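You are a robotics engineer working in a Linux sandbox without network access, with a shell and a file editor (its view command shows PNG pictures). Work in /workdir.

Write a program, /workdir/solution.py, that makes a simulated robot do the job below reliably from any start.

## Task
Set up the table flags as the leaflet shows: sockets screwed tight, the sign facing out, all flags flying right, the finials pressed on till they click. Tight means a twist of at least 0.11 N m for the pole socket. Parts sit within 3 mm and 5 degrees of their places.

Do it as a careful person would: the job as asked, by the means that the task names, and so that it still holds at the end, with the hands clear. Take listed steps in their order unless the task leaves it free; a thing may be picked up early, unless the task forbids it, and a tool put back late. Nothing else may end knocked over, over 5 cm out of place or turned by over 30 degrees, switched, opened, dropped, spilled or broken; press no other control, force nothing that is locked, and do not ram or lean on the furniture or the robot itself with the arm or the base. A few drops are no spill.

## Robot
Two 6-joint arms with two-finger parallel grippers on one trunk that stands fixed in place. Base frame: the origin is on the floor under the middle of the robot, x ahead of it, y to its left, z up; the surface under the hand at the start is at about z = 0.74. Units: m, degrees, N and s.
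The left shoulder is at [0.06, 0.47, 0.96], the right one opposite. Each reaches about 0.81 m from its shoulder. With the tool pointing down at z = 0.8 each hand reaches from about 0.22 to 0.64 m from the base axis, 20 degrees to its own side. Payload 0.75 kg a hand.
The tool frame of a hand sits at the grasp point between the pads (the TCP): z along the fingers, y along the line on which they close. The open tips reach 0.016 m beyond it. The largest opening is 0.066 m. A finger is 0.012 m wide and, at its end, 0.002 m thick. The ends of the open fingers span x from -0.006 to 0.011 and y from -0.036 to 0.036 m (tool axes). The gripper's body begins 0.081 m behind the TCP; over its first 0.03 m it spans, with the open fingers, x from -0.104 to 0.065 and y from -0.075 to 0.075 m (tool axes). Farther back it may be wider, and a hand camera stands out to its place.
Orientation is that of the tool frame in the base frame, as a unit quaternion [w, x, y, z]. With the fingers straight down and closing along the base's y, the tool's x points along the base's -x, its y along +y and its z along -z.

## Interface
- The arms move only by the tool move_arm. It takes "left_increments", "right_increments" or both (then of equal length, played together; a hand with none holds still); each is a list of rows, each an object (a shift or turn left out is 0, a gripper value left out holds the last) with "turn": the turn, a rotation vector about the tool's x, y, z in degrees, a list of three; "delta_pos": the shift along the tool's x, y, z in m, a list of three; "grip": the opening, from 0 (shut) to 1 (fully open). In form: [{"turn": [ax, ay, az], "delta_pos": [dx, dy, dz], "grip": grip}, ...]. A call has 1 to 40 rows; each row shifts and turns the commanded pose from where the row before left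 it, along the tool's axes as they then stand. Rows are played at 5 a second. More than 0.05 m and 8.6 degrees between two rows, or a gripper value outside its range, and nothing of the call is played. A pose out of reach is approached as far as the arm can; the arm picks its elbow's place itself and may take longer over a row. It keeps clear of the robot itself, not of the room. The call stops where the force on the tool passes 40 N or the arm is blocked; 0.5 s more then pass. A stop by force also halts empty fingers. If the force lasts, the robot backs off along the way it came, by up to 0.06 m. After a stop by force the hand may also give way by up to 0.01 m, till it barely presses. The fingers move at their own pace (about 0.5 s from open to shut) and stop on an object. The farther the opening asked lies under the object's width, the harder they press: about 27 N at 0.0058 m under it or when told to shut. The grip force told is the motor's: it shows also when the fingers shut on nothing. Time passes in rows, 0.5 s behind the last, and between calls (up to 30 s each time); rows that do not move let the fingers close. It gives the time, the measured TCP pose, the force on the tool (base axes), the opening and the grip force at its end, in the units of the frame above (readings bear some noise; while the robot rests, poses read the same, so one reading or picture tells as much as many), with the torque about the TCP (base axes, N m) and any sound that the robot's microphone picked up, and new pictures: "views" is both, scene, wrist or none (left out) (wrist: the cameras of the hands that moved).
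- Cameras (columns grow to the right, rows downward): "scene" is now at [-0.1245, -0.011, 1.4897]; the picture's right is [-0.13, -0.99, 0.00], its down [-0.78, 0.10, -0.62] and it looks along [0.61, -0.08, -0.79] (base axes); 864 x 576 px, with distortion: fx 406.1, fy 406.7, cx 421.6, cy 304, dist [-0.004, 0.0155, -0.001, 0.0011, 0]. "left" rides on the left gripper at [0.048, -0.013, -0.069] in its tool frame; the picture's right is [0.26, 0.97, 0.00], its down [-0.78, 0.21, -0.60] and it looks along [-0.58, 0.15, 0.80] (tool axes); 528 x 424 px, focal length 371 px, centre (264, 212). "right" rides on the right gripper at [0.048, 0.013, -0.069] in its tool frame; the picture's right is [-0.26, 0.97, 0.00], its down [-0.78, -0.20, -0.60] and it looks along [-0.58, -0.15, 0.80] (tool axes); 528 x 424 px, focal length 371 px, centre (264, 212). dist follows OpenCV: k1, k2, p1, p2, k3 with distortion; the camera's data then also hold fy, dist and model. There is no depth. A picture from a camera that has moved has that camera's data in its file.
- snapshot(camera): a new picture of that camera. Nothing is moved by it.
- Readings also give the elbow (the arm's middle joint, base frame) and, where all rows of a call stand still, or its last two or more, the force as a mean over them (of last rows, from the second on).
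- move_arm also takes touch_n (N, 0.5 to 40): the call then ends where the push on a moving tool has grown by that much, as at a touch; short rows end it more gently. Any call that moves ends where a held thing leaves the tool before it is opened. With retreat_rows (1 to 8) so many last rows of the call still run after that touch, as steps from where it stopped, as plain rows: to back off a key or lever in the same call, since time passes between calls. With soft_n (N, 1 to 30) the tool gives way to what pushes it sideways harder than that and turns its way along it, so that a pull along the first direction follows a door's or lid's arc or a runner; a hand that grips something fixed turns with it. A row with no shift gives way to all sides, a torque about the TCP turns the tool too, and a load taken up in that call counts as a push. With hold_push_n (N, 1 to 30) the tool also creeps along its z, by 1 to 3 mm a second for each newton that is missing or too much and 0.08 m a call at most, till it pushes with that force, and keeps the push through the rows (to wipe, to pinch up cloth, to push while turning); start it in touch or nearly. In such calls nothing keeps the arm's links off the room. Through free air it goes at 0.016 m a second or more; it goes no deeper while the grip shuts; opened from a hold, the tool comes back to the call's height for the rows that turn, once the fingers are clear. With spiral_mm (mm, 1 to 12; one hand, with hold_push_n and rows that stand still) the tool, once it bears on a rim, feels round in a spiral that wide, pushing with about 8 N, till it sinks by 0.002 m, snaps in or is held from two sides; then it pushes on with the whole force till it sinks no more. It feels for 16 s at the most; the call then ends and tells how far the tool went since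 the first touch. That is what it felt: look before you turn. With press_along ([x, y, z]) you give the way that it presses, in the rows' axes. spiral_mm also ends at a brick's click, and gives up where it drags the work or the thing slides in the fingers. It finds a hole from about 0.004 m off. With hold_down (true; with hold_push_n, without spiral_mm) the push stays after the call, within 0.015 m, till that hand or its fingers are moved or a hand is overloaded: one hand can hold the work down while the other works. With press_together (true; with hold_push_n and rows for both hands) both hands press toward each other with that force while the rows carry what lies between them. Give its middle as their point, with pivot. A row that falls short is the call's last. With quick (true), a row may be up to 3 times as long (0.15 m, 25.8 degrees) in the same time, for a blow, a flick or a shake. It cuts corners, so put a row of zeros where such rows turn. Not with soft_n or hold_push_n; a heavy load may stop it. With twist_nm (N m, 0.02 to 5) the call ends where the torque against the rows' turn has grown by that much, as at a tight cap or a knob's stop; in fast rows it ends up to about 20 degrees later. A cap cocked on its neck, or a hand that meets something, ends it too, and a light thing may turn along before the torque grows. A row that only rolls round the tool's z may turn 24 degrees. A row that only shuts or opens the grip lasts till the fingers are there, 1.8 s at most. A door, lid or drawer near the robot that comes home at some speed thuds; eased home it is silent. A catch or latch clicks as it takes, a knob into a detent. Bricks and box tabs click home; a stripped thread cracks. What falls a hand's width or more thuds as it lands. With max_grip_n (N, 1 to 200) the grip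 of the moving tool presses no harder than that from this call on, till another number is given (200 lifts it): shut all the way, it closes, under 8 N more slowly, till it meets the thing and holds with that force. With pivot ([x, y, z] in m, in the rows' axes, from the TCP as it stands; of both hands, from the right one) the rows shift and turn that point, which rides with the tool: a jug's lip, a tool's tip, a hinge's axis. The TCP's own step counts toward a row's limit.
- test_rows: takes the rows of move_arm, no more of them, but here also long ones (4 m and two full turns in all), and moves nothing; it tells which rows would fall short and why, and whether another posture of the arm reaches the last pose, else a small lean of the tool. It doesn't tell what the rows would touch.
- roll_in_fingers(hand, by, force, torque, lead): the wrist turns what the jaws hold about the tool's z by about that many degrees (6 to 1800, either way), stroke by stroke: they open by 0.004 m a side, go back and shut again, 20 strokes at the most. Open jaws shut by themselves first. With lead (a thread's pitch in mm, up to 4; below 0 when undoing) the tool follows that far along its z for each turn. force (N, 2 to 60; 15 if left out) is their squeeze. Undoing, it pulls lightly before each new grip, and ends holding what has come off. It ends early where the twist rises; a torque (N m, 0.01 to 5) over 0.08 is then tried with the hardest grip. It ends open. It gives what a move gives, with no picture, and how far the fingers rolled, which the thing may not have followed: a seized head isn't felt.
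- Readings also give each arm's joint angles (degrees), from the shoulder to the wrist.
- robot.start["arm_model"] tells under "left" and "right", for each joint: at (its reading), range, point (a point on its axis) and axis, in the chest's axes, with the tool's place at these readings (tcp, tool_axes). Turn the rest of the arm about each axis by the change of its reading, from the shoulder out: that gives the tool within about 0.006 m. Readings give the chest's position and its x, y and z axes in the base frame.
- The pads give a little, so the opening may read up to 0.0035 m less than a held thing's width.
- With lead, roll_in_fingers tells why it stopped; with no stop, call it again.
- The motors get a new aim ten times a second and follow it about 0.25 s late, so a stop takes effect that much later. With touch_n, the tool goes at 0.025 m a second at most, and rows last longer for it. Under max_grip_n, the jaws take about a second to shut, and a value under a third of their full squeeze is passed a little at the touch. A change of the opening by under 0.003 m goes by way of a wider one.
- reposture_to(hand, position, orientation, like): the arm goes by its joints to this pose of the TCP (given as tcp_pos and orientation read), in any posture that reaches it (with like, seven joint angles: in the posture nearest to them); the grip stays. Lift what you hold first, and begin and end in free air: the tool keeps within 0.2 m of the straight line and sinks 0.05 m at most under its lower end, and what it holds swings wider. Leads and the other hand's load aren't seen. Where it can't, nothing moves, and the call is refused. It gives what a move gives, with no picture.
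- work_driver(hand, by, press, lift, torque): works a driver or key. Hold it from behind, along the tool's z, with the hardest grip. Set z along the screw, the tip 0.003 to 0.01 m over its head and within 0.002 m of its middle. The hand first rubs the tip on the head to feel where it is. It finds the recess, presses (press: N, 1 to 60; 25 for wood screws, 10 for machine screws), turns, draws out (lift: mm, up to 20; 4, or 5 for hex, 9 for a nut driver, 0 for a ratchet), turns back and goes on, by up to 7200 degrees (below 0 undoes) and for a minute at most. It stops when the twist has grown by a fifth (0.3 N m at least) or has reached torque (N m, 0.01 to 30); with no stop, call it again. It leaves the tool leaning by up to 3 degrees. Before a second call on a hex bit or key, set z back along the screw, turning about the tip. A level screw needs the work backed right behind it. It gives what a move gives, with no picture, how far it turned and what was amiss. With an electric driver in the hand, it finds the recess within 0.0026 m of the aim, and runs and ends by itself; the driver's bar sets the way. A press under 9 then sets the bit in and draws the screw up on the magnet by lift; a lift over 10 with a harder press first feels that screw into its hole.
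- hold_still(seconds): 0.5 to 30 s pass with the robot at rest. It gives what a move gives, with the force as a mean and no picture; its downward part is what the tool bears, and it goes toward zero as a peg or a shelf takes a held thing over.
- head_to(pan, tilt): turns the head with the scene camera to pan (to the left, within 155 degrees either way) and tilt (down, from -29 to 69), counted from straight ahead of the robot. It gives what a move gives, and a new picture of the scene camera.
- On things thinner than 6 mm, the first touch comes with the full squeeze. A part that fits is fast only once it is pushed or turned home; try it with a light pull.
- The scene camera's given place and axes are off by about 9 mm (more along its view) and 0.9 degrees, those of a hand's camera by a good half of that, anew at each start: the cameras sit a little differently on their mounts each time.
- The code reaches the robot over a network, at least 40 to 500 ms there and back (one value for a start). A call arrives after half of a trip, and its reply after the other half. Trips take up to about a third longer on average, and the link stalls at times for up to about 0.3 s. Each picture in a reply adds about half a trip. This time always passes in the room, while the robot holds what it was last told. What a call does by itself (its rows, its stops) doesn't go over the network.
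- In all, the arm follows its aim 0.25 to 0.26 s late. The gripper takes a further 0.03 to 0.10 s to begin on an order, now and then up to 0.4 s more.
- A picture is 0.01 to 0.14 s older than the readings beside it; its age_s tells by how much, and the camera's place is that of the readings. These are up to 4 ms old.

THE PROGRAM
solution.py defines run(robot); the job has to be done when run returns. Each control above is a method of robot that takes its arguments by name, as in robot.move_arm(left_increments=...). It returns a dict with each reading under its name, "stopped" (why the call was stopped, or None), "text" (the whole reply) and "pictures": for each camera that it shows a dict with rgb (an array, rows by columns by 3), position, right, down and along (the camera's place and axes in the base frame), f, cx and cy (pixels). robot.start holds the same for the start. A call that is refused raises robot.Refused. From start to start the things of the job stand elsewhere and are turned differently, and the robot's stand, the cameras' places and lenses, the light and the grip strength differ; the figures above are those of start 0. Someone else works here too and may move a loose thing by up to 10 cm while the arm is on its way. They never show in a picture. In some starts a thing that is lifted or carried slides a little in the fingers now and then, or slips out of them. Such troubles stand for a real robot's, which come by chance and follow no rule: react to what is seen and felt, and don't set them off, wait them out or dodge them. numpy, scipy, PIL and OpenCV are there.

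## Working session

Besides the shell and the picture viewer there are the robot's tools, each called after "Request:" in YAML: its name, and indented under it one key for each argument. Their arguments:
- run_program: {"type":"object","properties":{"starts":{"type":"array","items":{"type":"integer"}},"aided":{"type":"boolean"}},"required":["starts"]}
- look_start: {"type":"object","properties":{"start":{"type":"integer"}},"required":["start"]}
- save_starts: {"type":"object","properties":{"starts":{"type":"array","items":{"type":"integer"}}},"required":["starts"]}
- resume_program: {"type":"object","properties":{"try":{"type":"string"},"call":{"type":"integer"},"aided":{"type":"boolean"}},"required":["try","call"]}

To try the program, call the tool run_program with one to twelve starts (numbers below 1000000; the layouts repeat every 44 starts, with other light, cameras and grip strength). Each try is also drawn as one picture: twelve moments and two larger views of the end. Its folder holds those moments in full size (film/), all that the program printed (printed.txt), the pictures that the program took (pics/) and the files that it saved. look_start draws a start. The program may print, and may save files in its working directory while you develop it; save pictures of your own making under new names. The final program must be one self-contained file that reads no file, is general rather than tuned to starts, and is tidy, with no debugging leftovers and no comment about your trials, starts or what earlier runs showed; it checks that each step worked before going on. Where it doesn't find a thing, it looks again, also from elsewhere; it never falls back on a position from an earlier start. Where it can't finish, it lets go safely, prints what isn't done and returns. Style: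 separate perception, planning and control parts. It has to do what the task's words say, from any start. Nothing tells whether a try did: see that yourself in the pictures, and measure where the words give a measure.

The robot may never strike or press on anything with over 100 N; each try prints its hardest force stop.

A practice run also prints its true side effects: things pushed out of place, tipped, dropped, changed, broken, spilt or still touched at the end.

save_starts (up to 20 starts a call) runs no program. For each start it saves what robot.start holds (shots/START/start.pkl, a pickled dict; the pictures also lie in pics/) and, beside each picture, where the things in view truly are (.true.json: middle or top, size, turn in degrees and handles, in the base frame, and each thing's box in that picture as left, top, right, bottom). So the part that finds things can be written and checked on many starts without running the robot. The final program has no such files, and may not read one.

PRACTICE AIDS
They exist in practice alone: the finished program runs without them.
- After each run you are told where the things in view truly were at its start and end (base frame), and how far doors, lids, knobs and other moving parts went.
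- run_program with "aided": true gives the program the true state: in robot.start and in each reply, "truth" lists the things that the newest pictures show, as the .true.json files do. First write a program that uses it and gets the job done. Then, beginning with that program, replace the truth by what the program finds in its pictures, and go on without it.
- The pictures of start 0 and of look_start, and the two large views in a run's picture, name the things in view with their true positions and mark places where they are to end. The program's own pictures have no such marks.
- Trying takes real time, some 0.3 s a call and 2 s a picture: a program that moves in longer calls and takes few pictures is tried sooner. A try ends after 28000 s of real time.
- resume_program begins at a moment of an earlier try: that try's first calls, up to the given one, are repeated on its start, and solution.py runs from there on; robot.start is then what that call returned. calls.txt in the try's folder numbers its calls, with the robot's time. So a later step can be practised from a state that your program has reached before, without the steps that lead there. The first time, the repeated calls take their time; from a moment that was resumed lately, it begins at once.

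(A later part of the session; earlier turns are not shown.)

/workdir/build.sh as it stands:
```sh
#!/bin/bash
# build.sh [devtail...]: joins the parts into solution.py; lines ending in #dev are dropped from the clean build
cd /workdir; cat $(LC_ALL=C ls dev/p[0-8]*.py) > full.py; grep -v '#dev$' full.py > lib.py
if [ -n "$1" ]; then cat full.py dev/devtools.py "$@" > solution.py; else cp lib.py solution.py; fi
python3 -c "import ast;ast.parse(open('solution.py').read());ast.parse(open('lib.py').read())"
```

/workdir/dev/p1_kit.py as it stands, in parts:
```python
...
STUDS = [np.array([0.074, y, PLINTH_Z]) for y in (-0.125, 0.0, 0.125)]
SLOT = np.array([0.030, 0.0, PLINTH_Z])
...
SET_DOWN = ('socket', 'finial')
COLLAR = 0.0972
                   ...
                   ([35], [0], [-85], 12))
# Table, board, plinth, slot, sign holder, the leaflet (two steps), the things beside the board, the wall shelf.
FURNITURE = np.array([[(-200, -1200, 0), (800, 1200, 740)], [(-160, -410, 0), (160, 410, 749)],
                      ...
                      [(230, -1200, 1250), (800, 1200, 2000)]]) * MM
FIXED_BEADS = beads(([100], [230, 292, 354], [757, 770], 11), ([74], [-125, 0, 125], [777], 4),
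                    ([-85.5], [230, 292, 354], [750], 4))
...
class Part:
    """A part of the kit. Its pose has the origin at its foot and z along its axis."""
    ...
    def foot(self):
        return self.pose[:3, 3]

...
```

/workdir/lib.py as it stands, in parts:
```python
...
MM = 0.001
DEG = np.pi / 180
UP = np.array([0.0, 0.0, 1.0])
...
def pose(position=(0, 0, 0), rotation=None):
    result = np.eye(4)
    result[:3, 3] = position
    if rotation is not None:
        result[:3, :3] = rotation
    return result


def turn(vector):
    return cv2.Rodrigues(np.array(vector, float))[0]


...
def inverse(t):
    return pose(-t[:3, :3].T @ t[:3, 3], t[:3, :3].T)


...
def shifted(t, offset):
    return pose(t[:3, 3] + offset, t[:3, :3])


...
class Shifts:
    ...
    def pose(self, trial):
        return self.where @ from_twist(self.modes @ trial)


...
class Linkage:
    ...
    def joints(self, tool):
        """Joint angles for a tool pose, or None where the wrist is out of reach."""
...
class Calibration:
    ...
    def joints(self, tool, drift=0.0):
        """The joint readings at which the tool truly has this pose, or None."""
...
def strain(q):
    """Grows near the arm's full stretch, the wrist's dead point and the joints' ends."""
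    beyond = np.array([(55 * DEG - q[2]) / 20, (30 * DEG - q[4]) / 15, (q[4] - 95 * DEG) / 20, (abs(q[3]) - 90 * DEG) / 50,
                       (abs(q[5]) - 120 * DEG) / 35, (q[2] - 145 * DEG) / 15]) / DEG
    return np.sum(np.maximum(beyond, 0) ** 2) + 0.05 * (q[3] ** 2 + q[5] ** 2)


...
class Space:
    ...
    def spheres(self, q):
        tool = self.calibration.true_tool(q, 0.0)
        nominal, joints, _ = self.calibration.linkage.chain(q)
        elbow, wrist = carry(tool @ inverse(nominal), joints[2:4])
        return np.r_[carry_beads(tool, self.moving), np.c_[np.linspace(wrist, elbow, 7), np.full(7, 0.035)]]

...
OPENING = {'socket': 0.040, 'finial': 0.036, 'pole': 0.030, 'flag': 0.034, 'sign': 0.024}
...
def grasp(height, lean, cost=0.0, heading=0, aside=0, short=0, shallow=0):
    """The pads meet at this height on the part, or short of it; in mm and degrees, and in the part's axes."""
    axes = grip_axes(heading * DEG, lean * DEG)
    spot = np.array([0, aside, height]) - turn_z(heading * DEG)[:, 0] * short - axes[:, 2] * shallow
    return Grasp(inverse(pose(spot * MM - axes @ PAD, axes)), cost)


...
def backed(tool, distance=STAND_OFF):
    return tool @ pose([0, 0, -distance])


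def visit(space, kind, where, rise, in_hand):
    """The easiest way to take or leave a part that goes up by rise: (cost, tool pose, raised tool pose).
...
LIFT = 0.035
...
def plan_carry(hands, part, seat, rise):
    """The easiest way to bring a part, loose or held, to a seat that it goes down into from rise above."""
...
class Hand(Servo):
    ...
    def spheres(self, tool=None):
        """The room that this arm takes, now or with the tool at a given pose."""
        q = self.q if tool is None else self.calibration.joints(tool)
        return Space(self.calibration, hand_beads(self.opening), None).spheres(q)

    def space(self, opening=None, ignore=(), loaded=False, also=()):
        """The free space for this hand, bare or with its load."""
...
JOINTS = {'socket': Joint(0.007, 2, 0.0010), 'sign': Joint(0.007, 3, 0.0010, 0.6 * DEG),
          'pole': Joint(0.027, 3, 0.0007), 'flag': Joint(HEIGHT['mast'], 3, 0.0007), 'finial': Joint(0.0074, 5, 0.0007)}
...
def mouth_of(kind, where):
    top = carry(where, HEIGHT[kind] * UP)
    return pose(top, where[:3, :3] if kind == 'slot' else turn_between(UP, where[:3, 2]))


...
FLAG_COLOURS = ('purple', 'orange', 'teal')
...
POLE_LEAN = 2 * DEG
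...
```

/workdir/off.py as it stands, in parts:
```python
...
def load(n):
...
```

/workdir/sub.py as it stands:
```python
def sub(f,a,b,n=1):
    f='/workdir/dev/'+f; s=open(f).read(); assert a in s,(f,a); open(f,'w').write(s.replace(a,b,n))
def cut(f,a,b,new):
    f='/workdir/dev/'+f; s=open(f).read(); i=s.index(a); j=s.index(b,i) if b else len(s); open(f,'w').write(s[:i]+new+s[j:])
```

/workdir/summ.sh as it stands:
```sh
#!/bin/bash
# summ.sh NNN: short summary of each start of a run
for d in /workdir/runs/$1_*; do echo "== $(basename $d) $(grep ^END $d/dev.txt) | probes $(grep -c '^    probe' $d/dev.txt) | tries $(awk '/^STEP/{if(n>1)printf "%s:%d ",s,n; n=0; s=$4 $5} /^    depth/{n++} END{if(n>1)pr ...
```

```bash
cd /workdir; grep -h '\[call' runs/028_*/dev.txt | sed -E 's/\[call [0-9]+ t=[0-9.]+\]//; s/[0-9]+(\.[0-9]+)?/N/g' | sort | uniq -c | sort -rn | cut -c1-330 | head -20; ./summ.sh 028
```

```text
    180     stops so far: N, the hardest at N N
     57     stopped in row N (right hand): the torque grew by the amount asked; the commanded pose is now the measured one
     23     stopped in row N (left hand): the torque grew by the amount asked; the commanded pose is now the measured one
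     19     heard: snap
     11     left hand out of reach, approached as far as the arm can: row N (row N: joint N at its end (N is at the shoulder); short by N m and N degrees)
      2     left hand out of reach, approached as far as the arm can: row N (row N: the arm would meet the other arm; short by N m and N degrees)
      1     stops so far: N, the hardest at N N | stopped in row N (left hand): the force on the tool passed its limit at N N (the readings are from after the stop); the commanded pose is now the measured one
      1     left hand out of reach, approached as far as the arm can: row N (row N: the arm would meet the robot's body; short by N m and N degrees)
== 028_start11 END 1191 1885.5 | probes 1 | tries middlefinial:5 middlefinial:5 middlefinial:4  | yaw 2.9 -1.9 -9.9 -0.3 -2.5 -0.4 
== 028_start14 END 2641 3757.2 | probes 112 | tries leftfinial:2  | yaw -0.7 -0.9 -4.1 -1.3 
== 028_start16 END 1006 1743.7 | probes 2 | tries middlefinial:4  | yaw 4.2 0.3 -0.5 -1.6 
== 028_start29 END 1069 2056.9 | probes 1 | tries  | yaw -3.5 0.6 -0.1 1.6 
== 028_start43 END 1025 1787.6 | probes 1 | tries rightpole:5  | yaw 
== 028_start5 END 784 1633.3 | probes 2 | tries rightpole:3  | yaw 
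== 028_start6 END 1267 1899.5 | probes 1 | tries leftsocket:5 rightpole:3  | yaw -0.1 2.0 -0.3 
== 028_start8 END 1073 1863.2 | probes 3 | tries  | yaw -0.7 1.1 -4.1 -1.1 
```

View /workdir/start0/pics/000_scene.png

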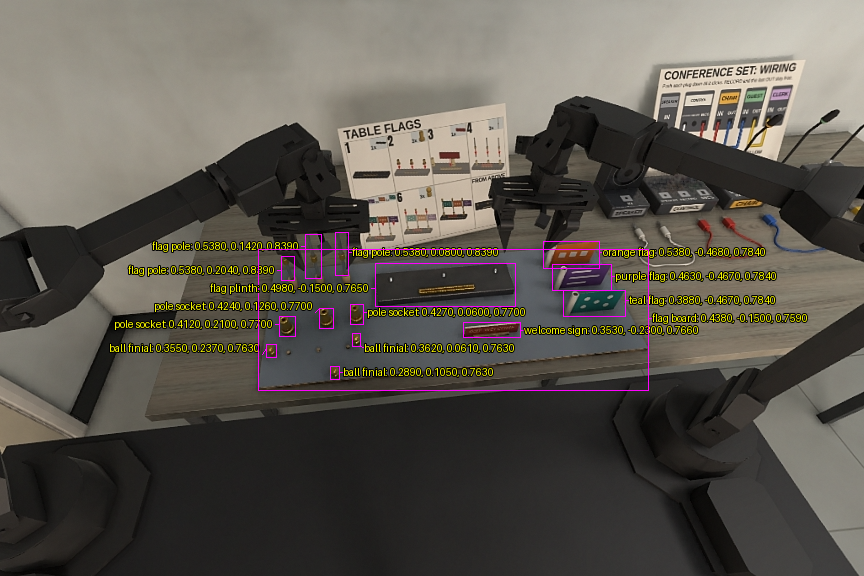

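```bash
cd /workdir; grep 'out of reach' runs/028_*/dev.txt | cut -c1-260; python3 - <<'E'
import pickle
s=pickle.load(open('shots/0/start.pkl','rb'))
print(s.keys()); print(s['arm_model']['left']); print(s['text'][:1500])
E
```

```text
runs/028_start5/dev.txt:   [call 580 t=1234.2] left hand out of reach, approached as far as the arm can: row 1 (row 1: the arm would meet the other arm; short by 0.011 m and 0.0 degrees)
runs/028_start5/dev.txt:   [call 581 t=1235.5] left hand out of reach, approached as far as the arm can: row 1 (row 1: the arm would meet the other arm; short by 0.031 m and 1.0 degrees)
runs/028_start5/dev.txt:   [call 585 t=1247.1] left hand out of reach, approached as far as the arm can: row 3 (row 3: joint 2 at its end (1 is at the shoulder); short by 0.021 m and 2.0 degrees)
runs/028_start5/dev.txt:   [call 586 t=1248.3] left hand out of reach, approached as far as the arm can: row 1 (row 1: joint 2 at its end (1 is at the shoulder); short by 0.04 m and 1.0 degrees)
runs/028_start5/dev.txt:   [call 589 t=1252.4] left hand out of reach, approached as far as the arm can: row 1 (row 1: joint 2 at its end (1 is at the shoulder); short by 0.035 m and 3.0 degrees)
runs/028_start5/dev.txt:   [call 590 t=1253.7] left hand out of reach, approached as far as the arm can: row 1 (row 1: joint 2 at its end (1 is at the shoulder); short by 0.039 m and 3.0 degrees)
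runs/028_start5/dev.txt:   [call 591 t=1255.0] left hand out of reach, approached as far as the arm can: row 1 (row 1: joint 2 at its end (1 is at the shoulder); short by 0.045 m and 4.0 degrees)
runs/028_start5/dev.txt:   [call 594 t=1262.0] left hand out of reach, approached as far as the arm can: row 3 (row 3: joint 2 at its end (1 is at the shoulder); short by 0.037 m and 4.0 degrees)
runs/028_start5/dev.txt:   [call 595 t=1263.1] left hand out of reach, approached as far as the arm can: row 1 (row 1: joint 2 at its end (1 is at the shoulder); short by 0.039 m and 1.0 degrees)
runs/028_start5/dev.txt:   [call 598 t=1267.4] left hand out of reach, approached as far as the arm can: row 1 (row 1: joint 2 at its end (1 is at the shoulder); short by 0.024 m and 2.0 degrees)
runs/028_start5/dev.txt:   [call 599 t=1268.7] left hand out of reach, approached as far as the arm can: row 1 (row 1: joint 2 at its end (1 is at the shoulder); short by 0.032 m and 3.0 degrees)
runs/028_start5/dev.txt:   [call 600 t=1270.0] left hand out of reach, approached as far as the arm can: row 1 (row 1: joint 2 at its end (1 is at the shoulder); short by 0.047 m and 5.0 degrees)
runs/028_start5/dev.txt:   [call 601 t=1272.5] left hand out of reach, approached as far as the arm can: row 8 (row 8: joint 6 at its end (1 is at the shoulder); short by 0.006 m and 1.0 degrees)
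runs/028_start5/dev.txt:   [call 603 t=1277.5] left hand out of reach, approached as far as the arm can: row 2 (row 2: the arm would meet the robot's body; short by 0.041 m and 5.0 degrees)
dict_keys(['stopped', 'text', 'time_s', 'left_tcp_pos', 'left_orientation', 'left_ft_force', 'left_ft_torque', 'left_opening', 'left_finger_force', 'left_joint angles', 'left_elbow', 'right_tcp_pos', 'right_orientation', 'right_ft_force', 'right_ft_torque', 'right_opening', 'right_finger_force', 'right_joint angles', 'right_elbow', 'chest position', 'chest axes', 'head pan, tilt', 'pictures', 'arm_model'])
{'at': [53.54, 24.96, 0.0, 60.99, 0.11, 95.38, 53.21], 'range': [[-175.0, 175.0], [-104.0, 70.0], [0.0, 0.0], [2.0, 178.0], [-175.0, 175.0], [-105.0, 126.0], [-175.0, 175.0]], 'point': [[0.06, 0.47, -0.0481], [0.06, 0.47, 0.0], [0.06, 0.47, 0.0], [0.1673, 0.3247, 0.2468], [0.2859, 0.1643, 0.2609], [0.3451, 0.084, 0.268], [0.3435, 0.0859, 0.1633]], 'axis': [[0.0, 0.0, -1.0], [0.8043, 0.5942, 0.0], [0.0, 0.0, 0.0], [0.8043, 0.5942, 0.0], [-0.5927, 0.8023, -0.0705], [0.8044, 0.5941, -0.0019], [0.0153, -0.0176, 0.9997]], 'slides': [False, False, False, False, False, False, False], 'tcp': [0.3421, 0.0876, 0.0683], 'tool_axes': [[-0.9999, 0.0051, 0.0146], [0.0053, 0.9998, 0.0176], [-0.0145, 0.0176, -0.9997]]}
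time_s: 0.0
left_tcp_pos: [0.3421, 0.0875, 1.0283]
left_orientation: [-0.007, 0.003, 1.0, 0.009]
left_ft_force: [0.2, -0.2, 0.2]
left_ft_torque: [0.03, 0.03, 0.0]
left_opening: 0.0659
left_finger_force: 0.1
left_joint angles: [53.5, 25.0, 0.0, 61.0, 0.1, 95.4, 53.2]
left_elbow: [0.1663, 0.3236, 1.2053]
right_tcp_pos: [0.3376, -0.2473, 1.0381]
right_orientation: [-0.007, 0.001, 1.0, -0.006]
right_ft_force: [0.2, 0.6, -0.2]
right_ft_torque: [0.01, -0.01, 0.03]
right_opening: 0.066
right_finger_force: 0.1
right_joint angles: [38.8, 0.2, 0.0, 94.0, 0.0, 87.0, 38.8]
right_elbow: [0.1074, -0.4338, 1.2623]
chest position: [-0.0, 0.0, 0.9599]
chest axes: [[1.0, -0.0004, 0.0], [0.0004, 1.0, 0.0], [0.0, 0.0, 1.0]]
head pan, tilt: [-7.6, 51.8]
```

```bash
cd /workdir; grep -h reposture runs/028_start11/times.txt | head -5; python3 - <<'E'
from sub import *
cut('p1_kit.py',"# Table, board, plinth, slot, sign holder, the leaflet (two steps)","FIXED_BEADS",'''# Table, board, plinth, slot, sign holder, the leaning leaflet (three steps), the things beside the board, the wall shelf.
FURNITURE = np.array([[(-200, -1200, 0), (800, 1200, 740)], [(-160, -410, 0), (160, 410, 749)],
                      [(17.5, -160, 0), (102.5, 160, 771)], [(25, -64, 0), (35, 64, 778)],
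                      [(-93, -122, 0), (-77, -38, 758)], [(175, -310, 0), (800, 310, 780)],
                      [(210, -320, 0), (800, 320, 830)], [(250, -330, 0), (800, 330, 1010)],
                      [(150, -1200, 0), (800, -450, 1100)], [(230, -1200, 1250), (800, 1200, 2000)]]) * MM
''')
E
./build.sh; cat > sweep.py <<'E'
from off import *
import sys, time
def setup(n):
    r,B,parts,L,R,T=load(n)
    for p in parts:
        if p.kind in SET_DOWN: p.colour='brass'
    return B,parts,[L,R]
def sweep(n,kinds):
    B,parts,hands=setup(n); out=[]
    for h in hands: h.q=h.calibration.joints(h.home)
    fitted={}
    def inst(kind,colour,bearer,place):
        j=JOINTS[kind]; seat=mouth_of(bearer.kind,bearer.pose)@pose(-j.depth*UP)
        part=sorted([p for p in parts if p.kind==kind and not p.fitted and (kind!='flag' or p.colour==colour)],key=lambda p:p.foot[1])[0]
        if kind in kinds:
            t=time.time(); w=plan_carry(hands,part,seat,j.rise)
            out.append('%s%d:%s%.1f%s'%(kind[:2],place,w.hand.side[0] if w.hand else '-',w.cost,'*' if w.station is not None else ''))
        part.pose,part.fitted=seat,True; fitted[kind,place]=part
    for k in range(3): inst('socket','brass',Part('stud',pose(STUDS[k])),k)
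    inst('sign','red',Part('slot',pose(SLOT)),1)
    for k in range(3): inst('pole','brass',fitted['socket',k],k)
    for k in range(3):
        pole=fitted['pole',k]; inst('flag',FLAG_COLOURS[k],pole,k); pole.pose=pose(pole.foot,turn([POLE_LEAN,0,0])); fitted['flag',k].pose=pole.pose@pose(COLLAR*UP)
    for k in range(3): inst('finial','brass',Part('mast',fitted['flag',k].pose),k)
    print(n,B[:2],' '.join(out),flush=True)
if __name__=='__main__':
    for n in map(int,sys.argv[2:]): sweep(n,sys.argv[1].split(','))
E
time (python3 sweep.py socket,sign,pole,flag,finial 10 21 9 15 7 2 0 19 > s1.txt & python3 sweep.py socket,sign,pole,flag,finial 12 1 3 5 43 6 14 8 > s2.txt; wait); cat s1.txt s2.txt
```

```text
2 reposture_to 0.65 1.1 0 0.6
4 reposture_to 0.41 0.8 0 0.6
135 reposture_to 0.54 0.8 0 10.7
144 reposture_to 0.59 0.8 0 10.7
151 reposture_to 0.55 0.8 0 10.7
10 [0.338 0.   ] so0:r1.1 so1:l0.7 so2:l0.0 si1:r2.6 po0:l0.6 po1:l0.8 po2:l0.9 fl0:r0.7 fl1:r3.0* fl2:r3.2* fi0:l2.0 fi1:l1.6 fi2:l0.5
21 [ 0.388 -0.15 ] so0:r0.2 so1:l2.1 so2:l0.4 si1:r0.7 po0:r0.5 po1:l0.8 po2:l0.5 fl0:r0.8 fl1:r3.2 fl2:r1.4 fi0:r0.2 fi1:r1.5 fi2:l1.3
9 [ 0.388 -0.1  ] so0:r0.5 so1:l0.9 so2:l0.1 si1:r0.6 po0:r1.2 po1:l0.4 po2:l0.5 fl0:r0.7 fl1:r3.0* fl2:r3.0* fi0:r0.1 fi1:r1.5 fi2:l0.5
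15 [ 0.388 -0.05 ] so0:l2.1* so1:l0.6 so2:l0.1 si1:r0.6 po0:l1.6 po1:l0.5 po2:l0.6 fl0:r0.7 fl1:r3.4* fl2:r3.0* fi0:r0.2 fi1:l1.4 fi2:l1.1
7 [0.388 0.   ] so0:l1.7 so1:l0.6 so2:l0.0 si1:l0.9 po0:l0.5 po1:l0.6 po2:l0.7 fl0:r0.7 fl1:r3.6* fl2:r3.0* fi0:r0.6 fi1:l0.8 fi2:l0.7
2 [0.388 0.05 ] so0:l1.0 so1:l0.3 so2:l0.0 si1:l0.6 po0:l0.5 po1:l0.7 po2:l0.8 fl0:r0.8 fl1:r3.2* fl2:r3.0* fi0:l1.6 fi1:l0.6 fi2:l0.5
0 [ 0.438 -0.15 ] so0:r0.4 so1:r0.9 so2:l0.6 si1:r0.7 po0:r0.8 po1:l2.6* po2:l0.4 fl0:r0.8 fl1:r3.9 fl2:r2.9 fi0:r0.1 fi1:r0.1 fi2:l1.1
19 [ 0.438 -0.1  ] so0:r1.9 so1:l1.8 so2:l0.3 si1:r0.7 po0:l2.6* po1:l0.5 po2:l0.4 fl0:r0.8 fl1:r4.7 fl2:r3.0* fi0:r0.1 fi1:r0.2 fi2:l1.1
12 [ 0.438 -0.05 ] so0:l3.0* so1:l0.9 so2:l0.1 si1:r0.9 po0:l2.6* po1:l0.4 po2:l0.5 fl0:r0.9 fl1:r2.9* fl2:r2.9* fi0:r0.2 fi1:l1.2 fi2:l0.7
1 [0.438 0.   ] so0:l2.0* so1:l0.6 so2:l0.0 si1:l1.1 po0:l1.0 po1:l0.5 po2:l0.5 fl0:r1.0 fl1:r3.1* fl2:r2.9* fi0:l2.5* fi1:l0.7 fi2:l0.4
3 [0.438 0.05 ] so0:l1.2 so1:l0.3 so2:l0.0 si1:l0.9 po0:l0.4 po1:l0.5 po2:l0.6 fl0:r1.3 fl1:r3.1* fl2:r2.9* fi0:l2.9 fi1:l1.0 fi2:l0.7
5 [ 0.488 -0.15 ] so0:r0.2 so1:l2.1* so2:l1.0 si1:r0.7 po0:l2.5* po1:l2.5* po2:l0.3 fl0:r1.0 fl1:r5.8 fl2:r3.5* fi0:r0.1 fi1:r0.2 fi2:l1.3
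43 [ 0.488 -0.1  ] so0:l2.5* so1:l2.2* so2:l0.6 si1:r0.9 po0:l2.5* po1:l1.5 po2:l0.4 fl0:r1.1 fl1:r7.0* fl2:r3.2* fi0:l2.4* fi1:l3.4* fi2:l0.9
6 [ 0.488 -0.05 ] so0:l2.1* so1:l1.7 so2:l0.3 si1:r1.3 po0:l2.5* po1:l0.4 po2:l0.4 fl0:r1.3 fl1:r4.3* fl2:r3.0* fi0:r0.2 fi1:l2.5* fi2:l0.5
14 [0.488 0.   ] so0:l2.7* so1:l1.0 so2:l0.2 si1:l1.6 po0:l2.5* po1:l0.4 po2:l0.4 fl0:r1.8 fl1:r2.8* fl2:r3.0* fi0:l2.5* fi1:l1.4 fi2:l0.5
8 [ 0.538 -0.05 ] so0:l2.2* so1:l2.7* so2:l0.7 si1:r2.2 po0:l2.5* po1:l1.4 po2:l0.4 fl0:r2.9 fl1:r7.6* fl2:r3.4* fi0:l2.4* fi1:l2.8* fi2:l1.7
real	0m57.956s
user	1m41.183s
sys	0m0.183s
```

```bash
cd /workdir; cat > t.py <<'E'
from off import *
import sys
def state(n,upto,order=(0,1,2)):
    r,B,parts,L,R,T=load(n); hands=[L,R]
    for h in hands: h.q=h.calibration.joints(h.home)
    fitted={}
    seq=[('socket',k) for k in range(3)]+[('sign',1)]+[('pole',k) for k in range(3)]+[('flag',k) for k in order]+[('finial',k) for k in range(3)]
    for kind,k in seq:
        bearer={'socket':lambda:Part('stud',pose(STUDS[k])),'sign':lambda:Part('slot',pose(SLOT)),'pole':lambda:fitted['socket',k],'flag':lambda:fitted['pole',k],'finial':lambda:Part('mast',fitted['flag',k].pose)}[kind]()
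        j=JOINTS[kind]; seat=mouth_of(bearer.kind,bearer.pose)@pose(-j.depth*UP)
        part=sorted([p for p in parts if p.kind==kind and not p.fitted and (kind!='flag' or p.colour==FLAG_COLOURS[k])],key=lambda p:p.foot[1])[0]
        if (kind,k)==upto: return hands,part,seat,j.rise,parts
        part.pose,part.fitted=seat,True; fitted[kind,k]=part
        if kind=='flag':
            pole=fitted['pole',k]; pole.pose=pose(pole.foot,turn([POLE_LEAN,0,0])); part.pose=pole.pose@pose(COLLAR*UP)
if __name__=='__main__':
  for n in (5,43,8):
    hands,part,seat,rise,parts=state(n,('flag',1))
    print('start',n)
    for height,lean,head in [(30,40,-90+o) for o in (-15,0,15,30,40,55)]+[(35,60,-90+o) for o in (-15,0,15,30,40,55)]+[(45,70,-90+o) for o in (0,30,40,55)]+[(60,l,90+o) for l in (10,20,30,45) for o in (-30,-20,-10,0)]:
        g=grasp(height,lean,0,head,short=abs(head+90)/13 if head<0 else 0); row=[]
        for h in hands:
            sp=h.space(OPENING['flag'],ignore=[part,h.other])
            row+= [visit(sp,'flag',part.pose,LIFT,g.in_hand)[0],visit(sp,'flag',seat,rise,g.in_hand)[0]]
        if np.isfinite(row[1]) or np.isfinite(row[3]): print(height,lean,head,np.round(row,1))
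E
cp t.py st.py; python3 t.py
```

```text
start 5
30 40 -35 [inf inf inf 0.5]
35 60 -35 [inf inf inf 0.4]
45 70 -35 [inf inf 2.6 0.3]
60 20 60 [inf inf inf 1.9]
60 20 70 [inf inf 0.9 2. ]
60 20 80 [inf inf 2.6 2.2]
60 20 90 [inf inf inf 2.5]
60 30 60 [inf inf 1.2 0.1]
60 30 70 [inf inf 2.  0.4]
60 30 80 [inf inf inf 0.5]
60 30 90 [inf inf inf 0.8]
60 45 60 [inf inf 0.2 0.1]
60 45 70 [inf inf 0.2 0.2]
60 45 80 [inf inf 0.2 0.2]
60 45 90 [inf inf 0.2 0.4]
start 43
35 60 -50 [inf 3.8 inf inf]
35 60 -35 [inf 4.1 inf 2.1]
45 70 -35 [inf 0.9 2.2 1.8]
60 30 60 [inf inf 1.2 0.9]
60 30 70 [inf inf 2.  1.1]
60 30 80 [inf inf inf 1.2]
60 30 90 [inf inf inf  2.]
60 45 60 [inf inf 0.2 0.1]
60 45 70 [inf inf 0.2 0.1]
60 45 80 [inf inf 0.2 0.3]
60 45 90 [inf inf 0.2 0.4]
start 8
35 60 -50 [inf 3.9 inf inf]
35 60 -35 [inf 2.6 inf inf]
45 70 -35 [inf 2.  1.7 inf]
60 45 60 [inf inf 0.2 1.9]
60 45 70 [inf inf 0.2 2. ]
```

```bash
cd /workdir; cat > t.py <<'E'
from st import *
for n in (5,8):
  hands,part,seat,rise,parts=state(n,('flag',1)); h=hands[1]
  sp=h.space(OPENING['flag'],ignore=[part,h.other])
  for g in (grasp(60,30,0,80),grasp(60,30,0,90),grasp(62,40,0,80),grasp(62,40,0,90)):
    for where,rs in ((part.pose,LIFT),(seat,rise)):
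      tool=where@inverse(g.in_hand)
      for t in (tool,backed(tool),shifted(tool,rs*UP)):
        q=h.calibration.joints(t)
        if q is None: print(None); continue
        s=sp.spheres(q); c,r=s[:,:3],s[:,3:]
        b=np.maximum(sp.boxes[:,0]-c[:,None],c[:,None]-sp.boxes[:,1]); tb=np.linalg.norm(np.maximum(b,0),axis=-1)+np.minimum(b.max(-1),0)-r
        to=cdist(c,sp.obstacles[:,:3])-sp.obstacles[:,3]-r
        i,j=np.unravel_index(tb.argmin(),tb.shape); k,l=np.unravel_index(to.argmin(),to.shape)
        print(n,(q/DEG).round(0),'%.1f'%strain(q),'box',j,i,(tb.min()*1e3).round(1),'bead',k,sp.obstacles[l,:3],(to.min()*1e3).round(1))
E
python3 t.py | head -48
```

```text
5 [  -5.   44.   75.   34.   62. -102.] 0.2 box 1 1 49.8 bead 38 [ 0.074 -0.24   0.949] 0.6
5 [  -7.   40.   75.   33.   68. -101.] 0.2 box 8 42 60.9 bead 38 [ 0.074 -0.24   0.949] 33.1
5 [ -5.  40.  74.  33.  66. -99.] 0.2 box 8 42 74.5 bead 8 [ 0.074 -0.237  0.885] 17.9
5 [ 25.  39.  57.  26.  68. -62.] 0.1 box 7 26 103.2 bead 14 [0.074 0.    0.94 ] 10.5
5 [ 23.  35.  57.  26.  73. -62.] 0.1 box 7 26 115.9 bead 0 [0.074 0.    0.968] 21.3
5 [ 25.  41.  34.  24.  87. -53.] 1.2 box 9 38 134.9 bead 1 [0.074 0.    0.968] 62.7
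5 [  -5.   47.   69.   32.   70. -108.] 0.2 box 1 1 49.8 bead 38 [ 0.074 -0.24   0.949] -1.3
5 [  -7.   44.   67.   31.   76. -107.] 0.2 box 8 42 44.8 bead 38 [ 0.074 -0.24   0.949] 33.8
5 [  -5.   44.   68.   31.   74. -105.] 0.2 box 8 42 63.4 bead 38 [ 0.074 -0.24   0.949] 21.6
5 [ 24.  43.  49.  28.  76. -70.] 0.2 box 7 26 95.5 bead 14 [0.074 0.    0.94 ] 10.5
5 [ 21.  40.  47.  28.  82. -70.] 0.3 box 7 26 105.1 bead 0 [0.074 0.    0.968] 21.3
None
5 [  -8.   45.   76.   45.   65. -110.] 0.2 box 1 1 51.8 bead 38 [ 0.074 -0.24   0.949] 15.1
5 [ -11.   42.   76.   43.   70. -110.] 0.2 box 8 42 47.7 bead 5 [ 0.074 -0.237  0.885] 51.1
5 [  -8.   42.   76.   44.   68. -107.] 0.2 box 8 42 57.3 bead 8 [ 0.074 -0.237  0.885] 23.8
5 [ 22.  36.  66.  39.  61. -72.] 0.1 box 7 26 105.0 bead 14 [0.074 0.    0.94 ] 10.5
5 [ 19.  31.  68.  38.  65. -73.] 0.1 box 7 26 115.6 bead 13 [0.074 0.    0.968] 24.6
5 [ 22.  34.  50.  34.  75. -61.] 0.1 box 9 38 138.6 bead 14 [0.074 0.    0.968] 64.6
5 [  -8.   50.   68.   41.   74. -114.] 0.2 box 8 42 39.4 bead 38 [ 0.074 -0.24   0.949] 16.5
5 [ -11.   47.   65.   40.   80. -113.] 0.2 box 8 42 21.4 bead 38 [ 0.074 -0.24   0.949] 54.4
5 [  -8.   46.   67.   41.   77. -111.] 0.2 box 8 42 39.4 bead 8 [ 0.074 -0.237  0.885] 28.7
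5 [ 21.  40.  58.  40.  71. -79.] 0.1 box 7 26 95.1 bead 1 [0.074 0.    0.94 ] 10.5
5 [ 18.  37.  57.  39.  75. -79.] 0.1 box 7 26 101.4 bead 0 [0.074 0.    0.968] 24.6
5 [ 21.  41.  38.  37.  86. -67.] 0.8 box 9 42 127.5 bead 1 [0.074 0.    0.968] 64.6
8 [  6.  55.  54.  32.  66. -86.] 0.1 box 1 1 49.8 bead 38 [ 0.074 -0.24   0.949] 0.6
8 [  4.  50.  55.  31.  70. -86.] 0.1 box 8 42 60.9 bead 38 [ 0.074 -0.24   0.949] 33.1
8 [  6.  52.  53.  31.  70. -84.] 0.1 box 8 42 74.5 bead 8 [ 0.074 -0.237  0.885] 17.9
None
None
None
8 [  5.  60.  44.  31.  75. -92.] 0.4 box 1 1 49.8 bead 38 [ 0.074 -0.24   0.949] -1.3
8 [  3.  56.  43.  30.  80. -92.] 0.5 box 8 42 44.8 bead 38 [ 0.074 -0.24   0.949] 33.8
8 [  5.  57.  42.  30.  79. -90.] 0.6 box 8 42 63.4 bead 38 [ 0.074 -0.24   0.949] 21.6
None
None
None
8 [  3.  55.  58.  44.  65. -96.] 0.2 box 1 1 51.8 bead 38 [ 0.074 -0.24   0.949] 15.1
8 [ -0.  50.  60.  43.  69. -96.] 0.2 box 8 42 47.7 bead 5 [ 0.074 -0.237  0.885] 51.1
8 [  3.  51.  57.  43.  68. -93.] 0.2 box 8 42 57.3 bead 8 [ 0.074 -0.237  0.885] 23.8
None
None
None
8 [  2.  61.  46.  41.  76. -99.] 0.4 box 8 42 39.4 bead 38 [ 0.074 -0.24   0.949] 16.5
8 [ -0.  58.  45.  41.  81. -98.] 0.4 box 8 42 21.4 bead 38 [ 0.074 -0.24   0.949] 54.4
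8 [  2.  58.  45.  41.  79. -96.] 0.4 box 8 42 39.4 bead 8 [ 0.074 -0.237  0.885] 28.7
None
None
None
```

```bash
cd /workdir; cat > t.py <<'E'
from off import *
for n in range(44):
    r,B,parts,L,R,T=load(n)
    for t in T:
        if t['name'] in('ball finial','pole socket') and t['tilt']>20: print(n,B[:2],t['name'],((np.array(t['centre'])-B)*1e3).round(),t['yaw'],t['tilt'],t['foot_top_z'],t.get('size'))
print(t)
E
python3 t.py; grep -h identify runs/028_start{8,11,16,29,43}/dev.txt | awk '$0~/tilt (8|9|1[0-9])[0-9]\./'
```

```text
4 [0.438 0.   ] ball finial [-31. 424. 748.] 169.0 87 [0.737, 0.759] [0.017, 0.017, 0.029]
8 [ 0.538 -0.05 ] ball finial [-53. 423. 751.] 17.0 113 [0.734, 0.767] [0.017, 0.017, 0.029]
16 [ 0.438 -0.15 ] pole socket [ 17. 454. 752.] -7.0 97 [0.731, 0.773] [0.028, 0.027, 0.042]
26 [0.438 0.05 ] pole socket [-15. 448. 752.] 2.0 97 [0.736, 0.768] [0.028, 0.027, 0.042]
29 [0.488 0.   ] ball finial [-96. 424. 748.] -176.0 88 [0.737, 0.76] [0.017, 0.017, 0.029]
31 [ 0.438 -0.1  ] ball finial [-175.  339.  748.] 86.0 86 [0.735, 0.761] [0.017, 0.017, 0.029]
40 [0.488 0.   ] ball finial [-66. 424. 748.] -3.0 86 [0.736, 0.761] [0.017, 0.017, 0.029]
41 [ 0.438 -0.05 ] ball finial [-171.  334.  751.] -37.0 116 [0.735, 0.767] [0.017, 0.017, 0.029]
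42 [ 0.538 -0.05 ] ball finial [-174.  170.  748.] 91.0 88 [0.736, 0.76] [0.017, 0.017, 0.029]
43 [ 0.488 -0.1  ] ball finial [-173.  320.  751.] -39.0 114 [0.735, 0.767] [0.017, 0.017, 0.029]
{'name': 'flag plinth', 'centre': [0.548, -0.1, 0.765], 'size': [0.32, 0.085, 0.032], 'yaw': -90.0, 'tilt': 0, 'foot_top_z': [0.749, 0.781], 'box': [324, 269, 452, 317]}
    identify finial 0.90/76 c [-48.7 424.4 750. ] tilt 106.5 T [-52 423 751] 17 112
    identify socket 0.90/124 c [ 12.1 454.2 751.3] tilt 97.6 T [ 17 454 752] -7 97
    identify socket 0.00/116 c [ 12.3 233.1 762.9] tilt 89.9 T [ -6 301 770] -139 0
    identify finial 0.80/79 c [-97.4 420.7 748.7] tilt 81.9 T [-96 425 748] -166 85
    identify finial 0.90/70 c [-170.1  321.5  750.1] tilt 105.6 T [-173  320  751] -39 114
```

```bash
cd /workdir; awk '/STEP pressing the middle/{c++} c==1' runs/028_start11/dev.txt | grep -v 'call ' | cut -c1-200 | sed -n 1,60p
```

```text
STEP pressing the middle finial on 825 1421.1
stock fi2 fi3 plinth []
l look 182 c830 sup 0.77/193 inn [-0.8  0.3  0.7] 0.2
    identify finial 0.92/66 c [-24.5 279.4 763. ] tilt 0.4 T [-26 278 763] 92 0
plan finial 0.2 right False
r look 183 c834 sup 0.00/0 inn [-1.3 -0.1  0. ] 0.2
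    find finial 0.95/77 moved [ 1.4 -1.2  0.7] c [-23.2 278.4 764. ] tilt 0.1 T [-26 278 763] 92 0
r look 184 c836 sup 0.00/0 inn [-0.3  0.   0.1] 0.0
    find finial 0.94/92 moved [ 0.1 -0.6  0.4] c [-23.  277.8 764.4] tilt 0.0 T [-26 278 763] 92 0
    opening 15.1 25.4
r look 185 c840 sup 0.00/0 inn [-0.4 -0.1 -0.3] 0.0 held 0.83/77 pad [-0.3 -0.8 20.5] c [-23.  280.5 797.5] tilt 1.0 T [-26 280 797] 92 1
r look 186 c843 sup 0.00/0 inn [ 0.4 -0.  -0.2] 0.1 held 0.88/81 pad [ 0.1 -0.2 20.1] c [ 71.7  -6.5 997.4] tilt 1.9 T [ 73  -6 996] 52 2
r look 187 c845 sup 0.00/0 inn [ 0.9 -0.7 -0.8] 0.3 held 0.89/81 pad [ 0.2 -0.1 20. ] c [ 70.8  -7.7 997.4] tilt 2.1 T [ 73  -7 996] 52 2
    find mast 0.85/123 moved [-0.1  1.3  0.3] c [ 71.4 -55.5 917. ] tilt 1.6 T [ 72 -56 916] -91 2
    aim step [0.3 3.1 0.4] [-0.5 -0.1  0. ] miss [-2.6 -2.4 16.8] [  0.4  -0.  -39.9] sd [1.1 0.5 0.7]
l look 188 c846 sup 0.00/0 inn [-1.3  0.6  0.3] 0.3
    find mast 0.72/146 moved [-4.2 -2.2  1.4] c [ 70.9 -59.9 916.8] tilt 3.0 T [ 72 -56 916] -91 2
    find finial 0.91/40 moved [ 7.   3.9 -1.6] c [ 74.1 -10.  996.6] tilt 3.1 T [ 72  -7 996] 52 2
    aim step [-7.  -2.6  3. ] [ 0.5 -2.   0.3] miss [ 4.8  0.2 13.5] [ -0.8   1.8 -39.9] sd [0.3 0.3 0.3]
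r look 189 c850 sup 0.00/0 inn [ 0.1 -0.  -0.1] 0.0 held 0.90/81 pad [ 0.2 -0.  20. ] c [ 65.5  -7.3 992.1] tilt 3.1 T [ 67  -7 991] 52 2
    find mast 0.89/122 moved [0.8 1.1 0.1] c [ 71.5 -55.4 917.1] tilt 1.3 T [ 72 -56 916] -91 2
    aim step [ 2.1  1.  -0.2] [-0.3 -0.2  0.2] miss [-2.2 -0.4  8.6] [  0.2   0.3 -39.9] sd [0.6 0.3 0.5]
l look 190 c851 sup 0.00/0 inn [-0.5  0.1 -0.1] 0.1
    find mast 0.72/145 moved [-4.2 -2.4  1.5] c [ 70.8 -60.1 916.8] tilt 3.1 T [ 72 -56 916] -91 2
    find finial 0.76/41 moved [1.8 1.8 0.8] c [ 69.  -10.2 991.1] tilt 3.4 T [ 67  -7 991] 52 2
    aim step [-1.7 -0.7  0.1] [ 0.1 -0.2  0.1] miss [-0.5  0.2  8.4] [  0.1   0.5 -39.9] sd [0.3 0.2 0.3]
r look 191 c853 sup 0.00/0 inn [0.2 0.1 0.1] 0.0 held 0.92/83 pad [ 0.2  0.  20. ] c [ 66.1  -7.6 986. ] tilt 3.2 T [ 68  -7 985] 52 2
    find mast 0.88/118 moved [ 0.7  1.1 -0.1] c [ 71.5 -55.5 916.9] tilt 1.4 T [ 72 -56 916] -91 2
    aim step [ 1.9  0.6 -0. ] [-0.2 -0.   0. ] miss [-1.9 -0.9  2.7] [  0.2   0.4 -40. ] sd [0.7 0.3 0.5]
l look 192 c854 sup 0.00/0 inn [-0.2  0.1  0.1] 0.0
    find mast 0.72/144 moved [-4.2 -2.4  1.1] c [ 70.8 -59.8 916.8] tilt 2.6 T [ 72 -56 916] -91 2
    find finial 0.78/40 moved [2.4 0.4 0.6] c [ 69.8 -10.8 984.5] tilt 3.0 T [ 68  -7 984] 52 2
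    aim step [-1.9 -0.7  0.3] [-0.  -0.2  0.1] miss [ 0.  -0.1  2.2] [  0.2   0.6 -40. ] sd [0.2 0.2 0.3]
      sink 0.0 [ 0.1 -0.1 -0.2] [6.2 2.8 2.2]
      sink 0.0 [ 0.1  0.4 -1.9] [-1.4  0.1  2.4]
      sink 0.0 [ 0.   0.9 -2.2] [-5.2 -2.4  2.2]
      sink 2.5 [-0.2 -0.3 -2.5] [ 0.9 -0.4  1.6]
      sink 5.0 [-0.8  0.3 -2.6] [-3.8 -2.1  7.7]
    depth 2.6
r look 193 c862 sup 0.00/0 inn [-0.4  0.  -0.2] 0.0 held 0.92/85 pad [ 0.2  0.  20. ] c [ 65.3  -7.5 986.2] tilt 3.1 T [ 67  -7 985] 51 2
    find mast 0.87/119 moved [-1.5  2.3 -0.5] c [ 70.5 -54.8 915.6] tilt 2.2 T [ 71 -56 916] -92 2
    aim step [ 2.2  1.2 -2.2] [0.6 0.7 0.1] miss [-3.  -1.4  4.4] [ -0.5  -0.3 -40.4] sd [1.  0.4 0.6]
l look 194 c863 sup 0.00/0 inn [-0.1 -0.   0.8] 0.1
    find mast 0.77/144 moved [-4.3 -2.4  0.9] c [ 69.9 -60.1 916.3] tilt 3.1 T [ 71 -56 916] -92 2
    find finial 0.78/41 moved [2.4 2.5 0.5] c [ 68.3  -9.9 985.9] tilt 2.3 T [ 67  -7 986] 51 2
    aim step [-2.5 -0.9  0.6] [ 0.1 -0.5  0.2] miss [-0.5 -0.5  3.7] [ -0.7   0.1 -40.4] sd [0.3 0.2 0.3]
r look 195 c865 sup 0.00/0 inn [ 0.5 -0.  -0. ] 0.1 held 0.91/85 pad [ 0.3  0.1 20. ] c [ 65.6  -7.4 986.6] tilt 3.8 T [ 68  -7 985] 51 2
    find mast 0.90/119 moved [ 0.1  1.2 -0.1] c [ 70.2 -55.2 916.9] tilt 1.4 T [ 71 -56 916] -92 2
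    aim step [2.7 1.4 0.4] [-0.5 -0.1  0.1] miss [-2.4 -1.4  4.1] [  0.4   0.1 -40.6] sd [0.8 0.4 0.6]
l look 196 c866 sup 0.00/0 inn [ 0.  -0.   0.1] 0.0
    find mast 0.76/145 moved [-4.3 -2.5  0.8] c [ 69.9 -60.2 916.2] tilt 3.0 T [ 71 -56 916] -92 2
    find finial 0.75/39 moved [ 2.9  1.  -0.2] c [ 69.5 -11.6 984.8] tilt 3.4 T [ 68  -7 985] 51 2
    aim step [-2.6 -0.9  0.8] [-0.  -0.2  0.1] miss [ 0.2 -0.4  3.1] [  0.3   0.3 -40.6] sd [0.3 0.2 0.3]
      sink 0.0 [ 0.8 -0.8 -0.5] [-0.4 -0.5  1.5]
      sink 0.0 [ 1.3  0.5 -2.1] [4.7 3.4 2. ]
      sink 0.0 [ 0.9  0.4 -2.3] [-5.4 -3.7  1.5]
      sink 2.5 [ 0.6  0.5 -2.3] [2.6 1.2 3.2]
      sink 5.0 [-1.1  1.1 -2.4] [0.  0.  4.3]
    depth 2.4
r look 197 c874 sup 0.00/0 inn [-0.3  0.  -0.3] 0.0 held 0.90/82 pad [ 0.2  0.  20. ] c [ 64.3  -6.4 985.5] tilt 3.4 T [ 66  -6 984] 51 2
```

```bash
cd /workdir; python3 mont.py v/a.png 2 0.7 0 runs/028_start11/dbg/191_*.jpg runs/028_start11/dbg/192_*.jpg; cat mont.py
```

```text
import sys
from PIL import Image
def mont(files,out,cols=2,scale=1.0,rot=False):
    ims=[Image.open(f).convert('RGB') if isinstance(f,str) else f for f in files]
    if rot: ims=[i.rotate(180) for i in ims]
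    ims=[i.resize((int(i.width*scale),int(i.height*scale)),Image.LANCZOS) for i in ims]
    w=max(i.width for i in ims);h=max(i.height for i in ims)
    M=Image.new('RGB',(w*cols,h*((len(ims)+cols-1)//cols)))
    for k,i in enumerate(ims): M.paste(i,(k%cols*w,k//cols*h))
    M.save(out)
if __name__=='__main__':
    mont(sys.argv[5:],sys.argv[1],int(sys.argv[2]),float(sys.argv[3]),sys.argv[4]=='1')
```

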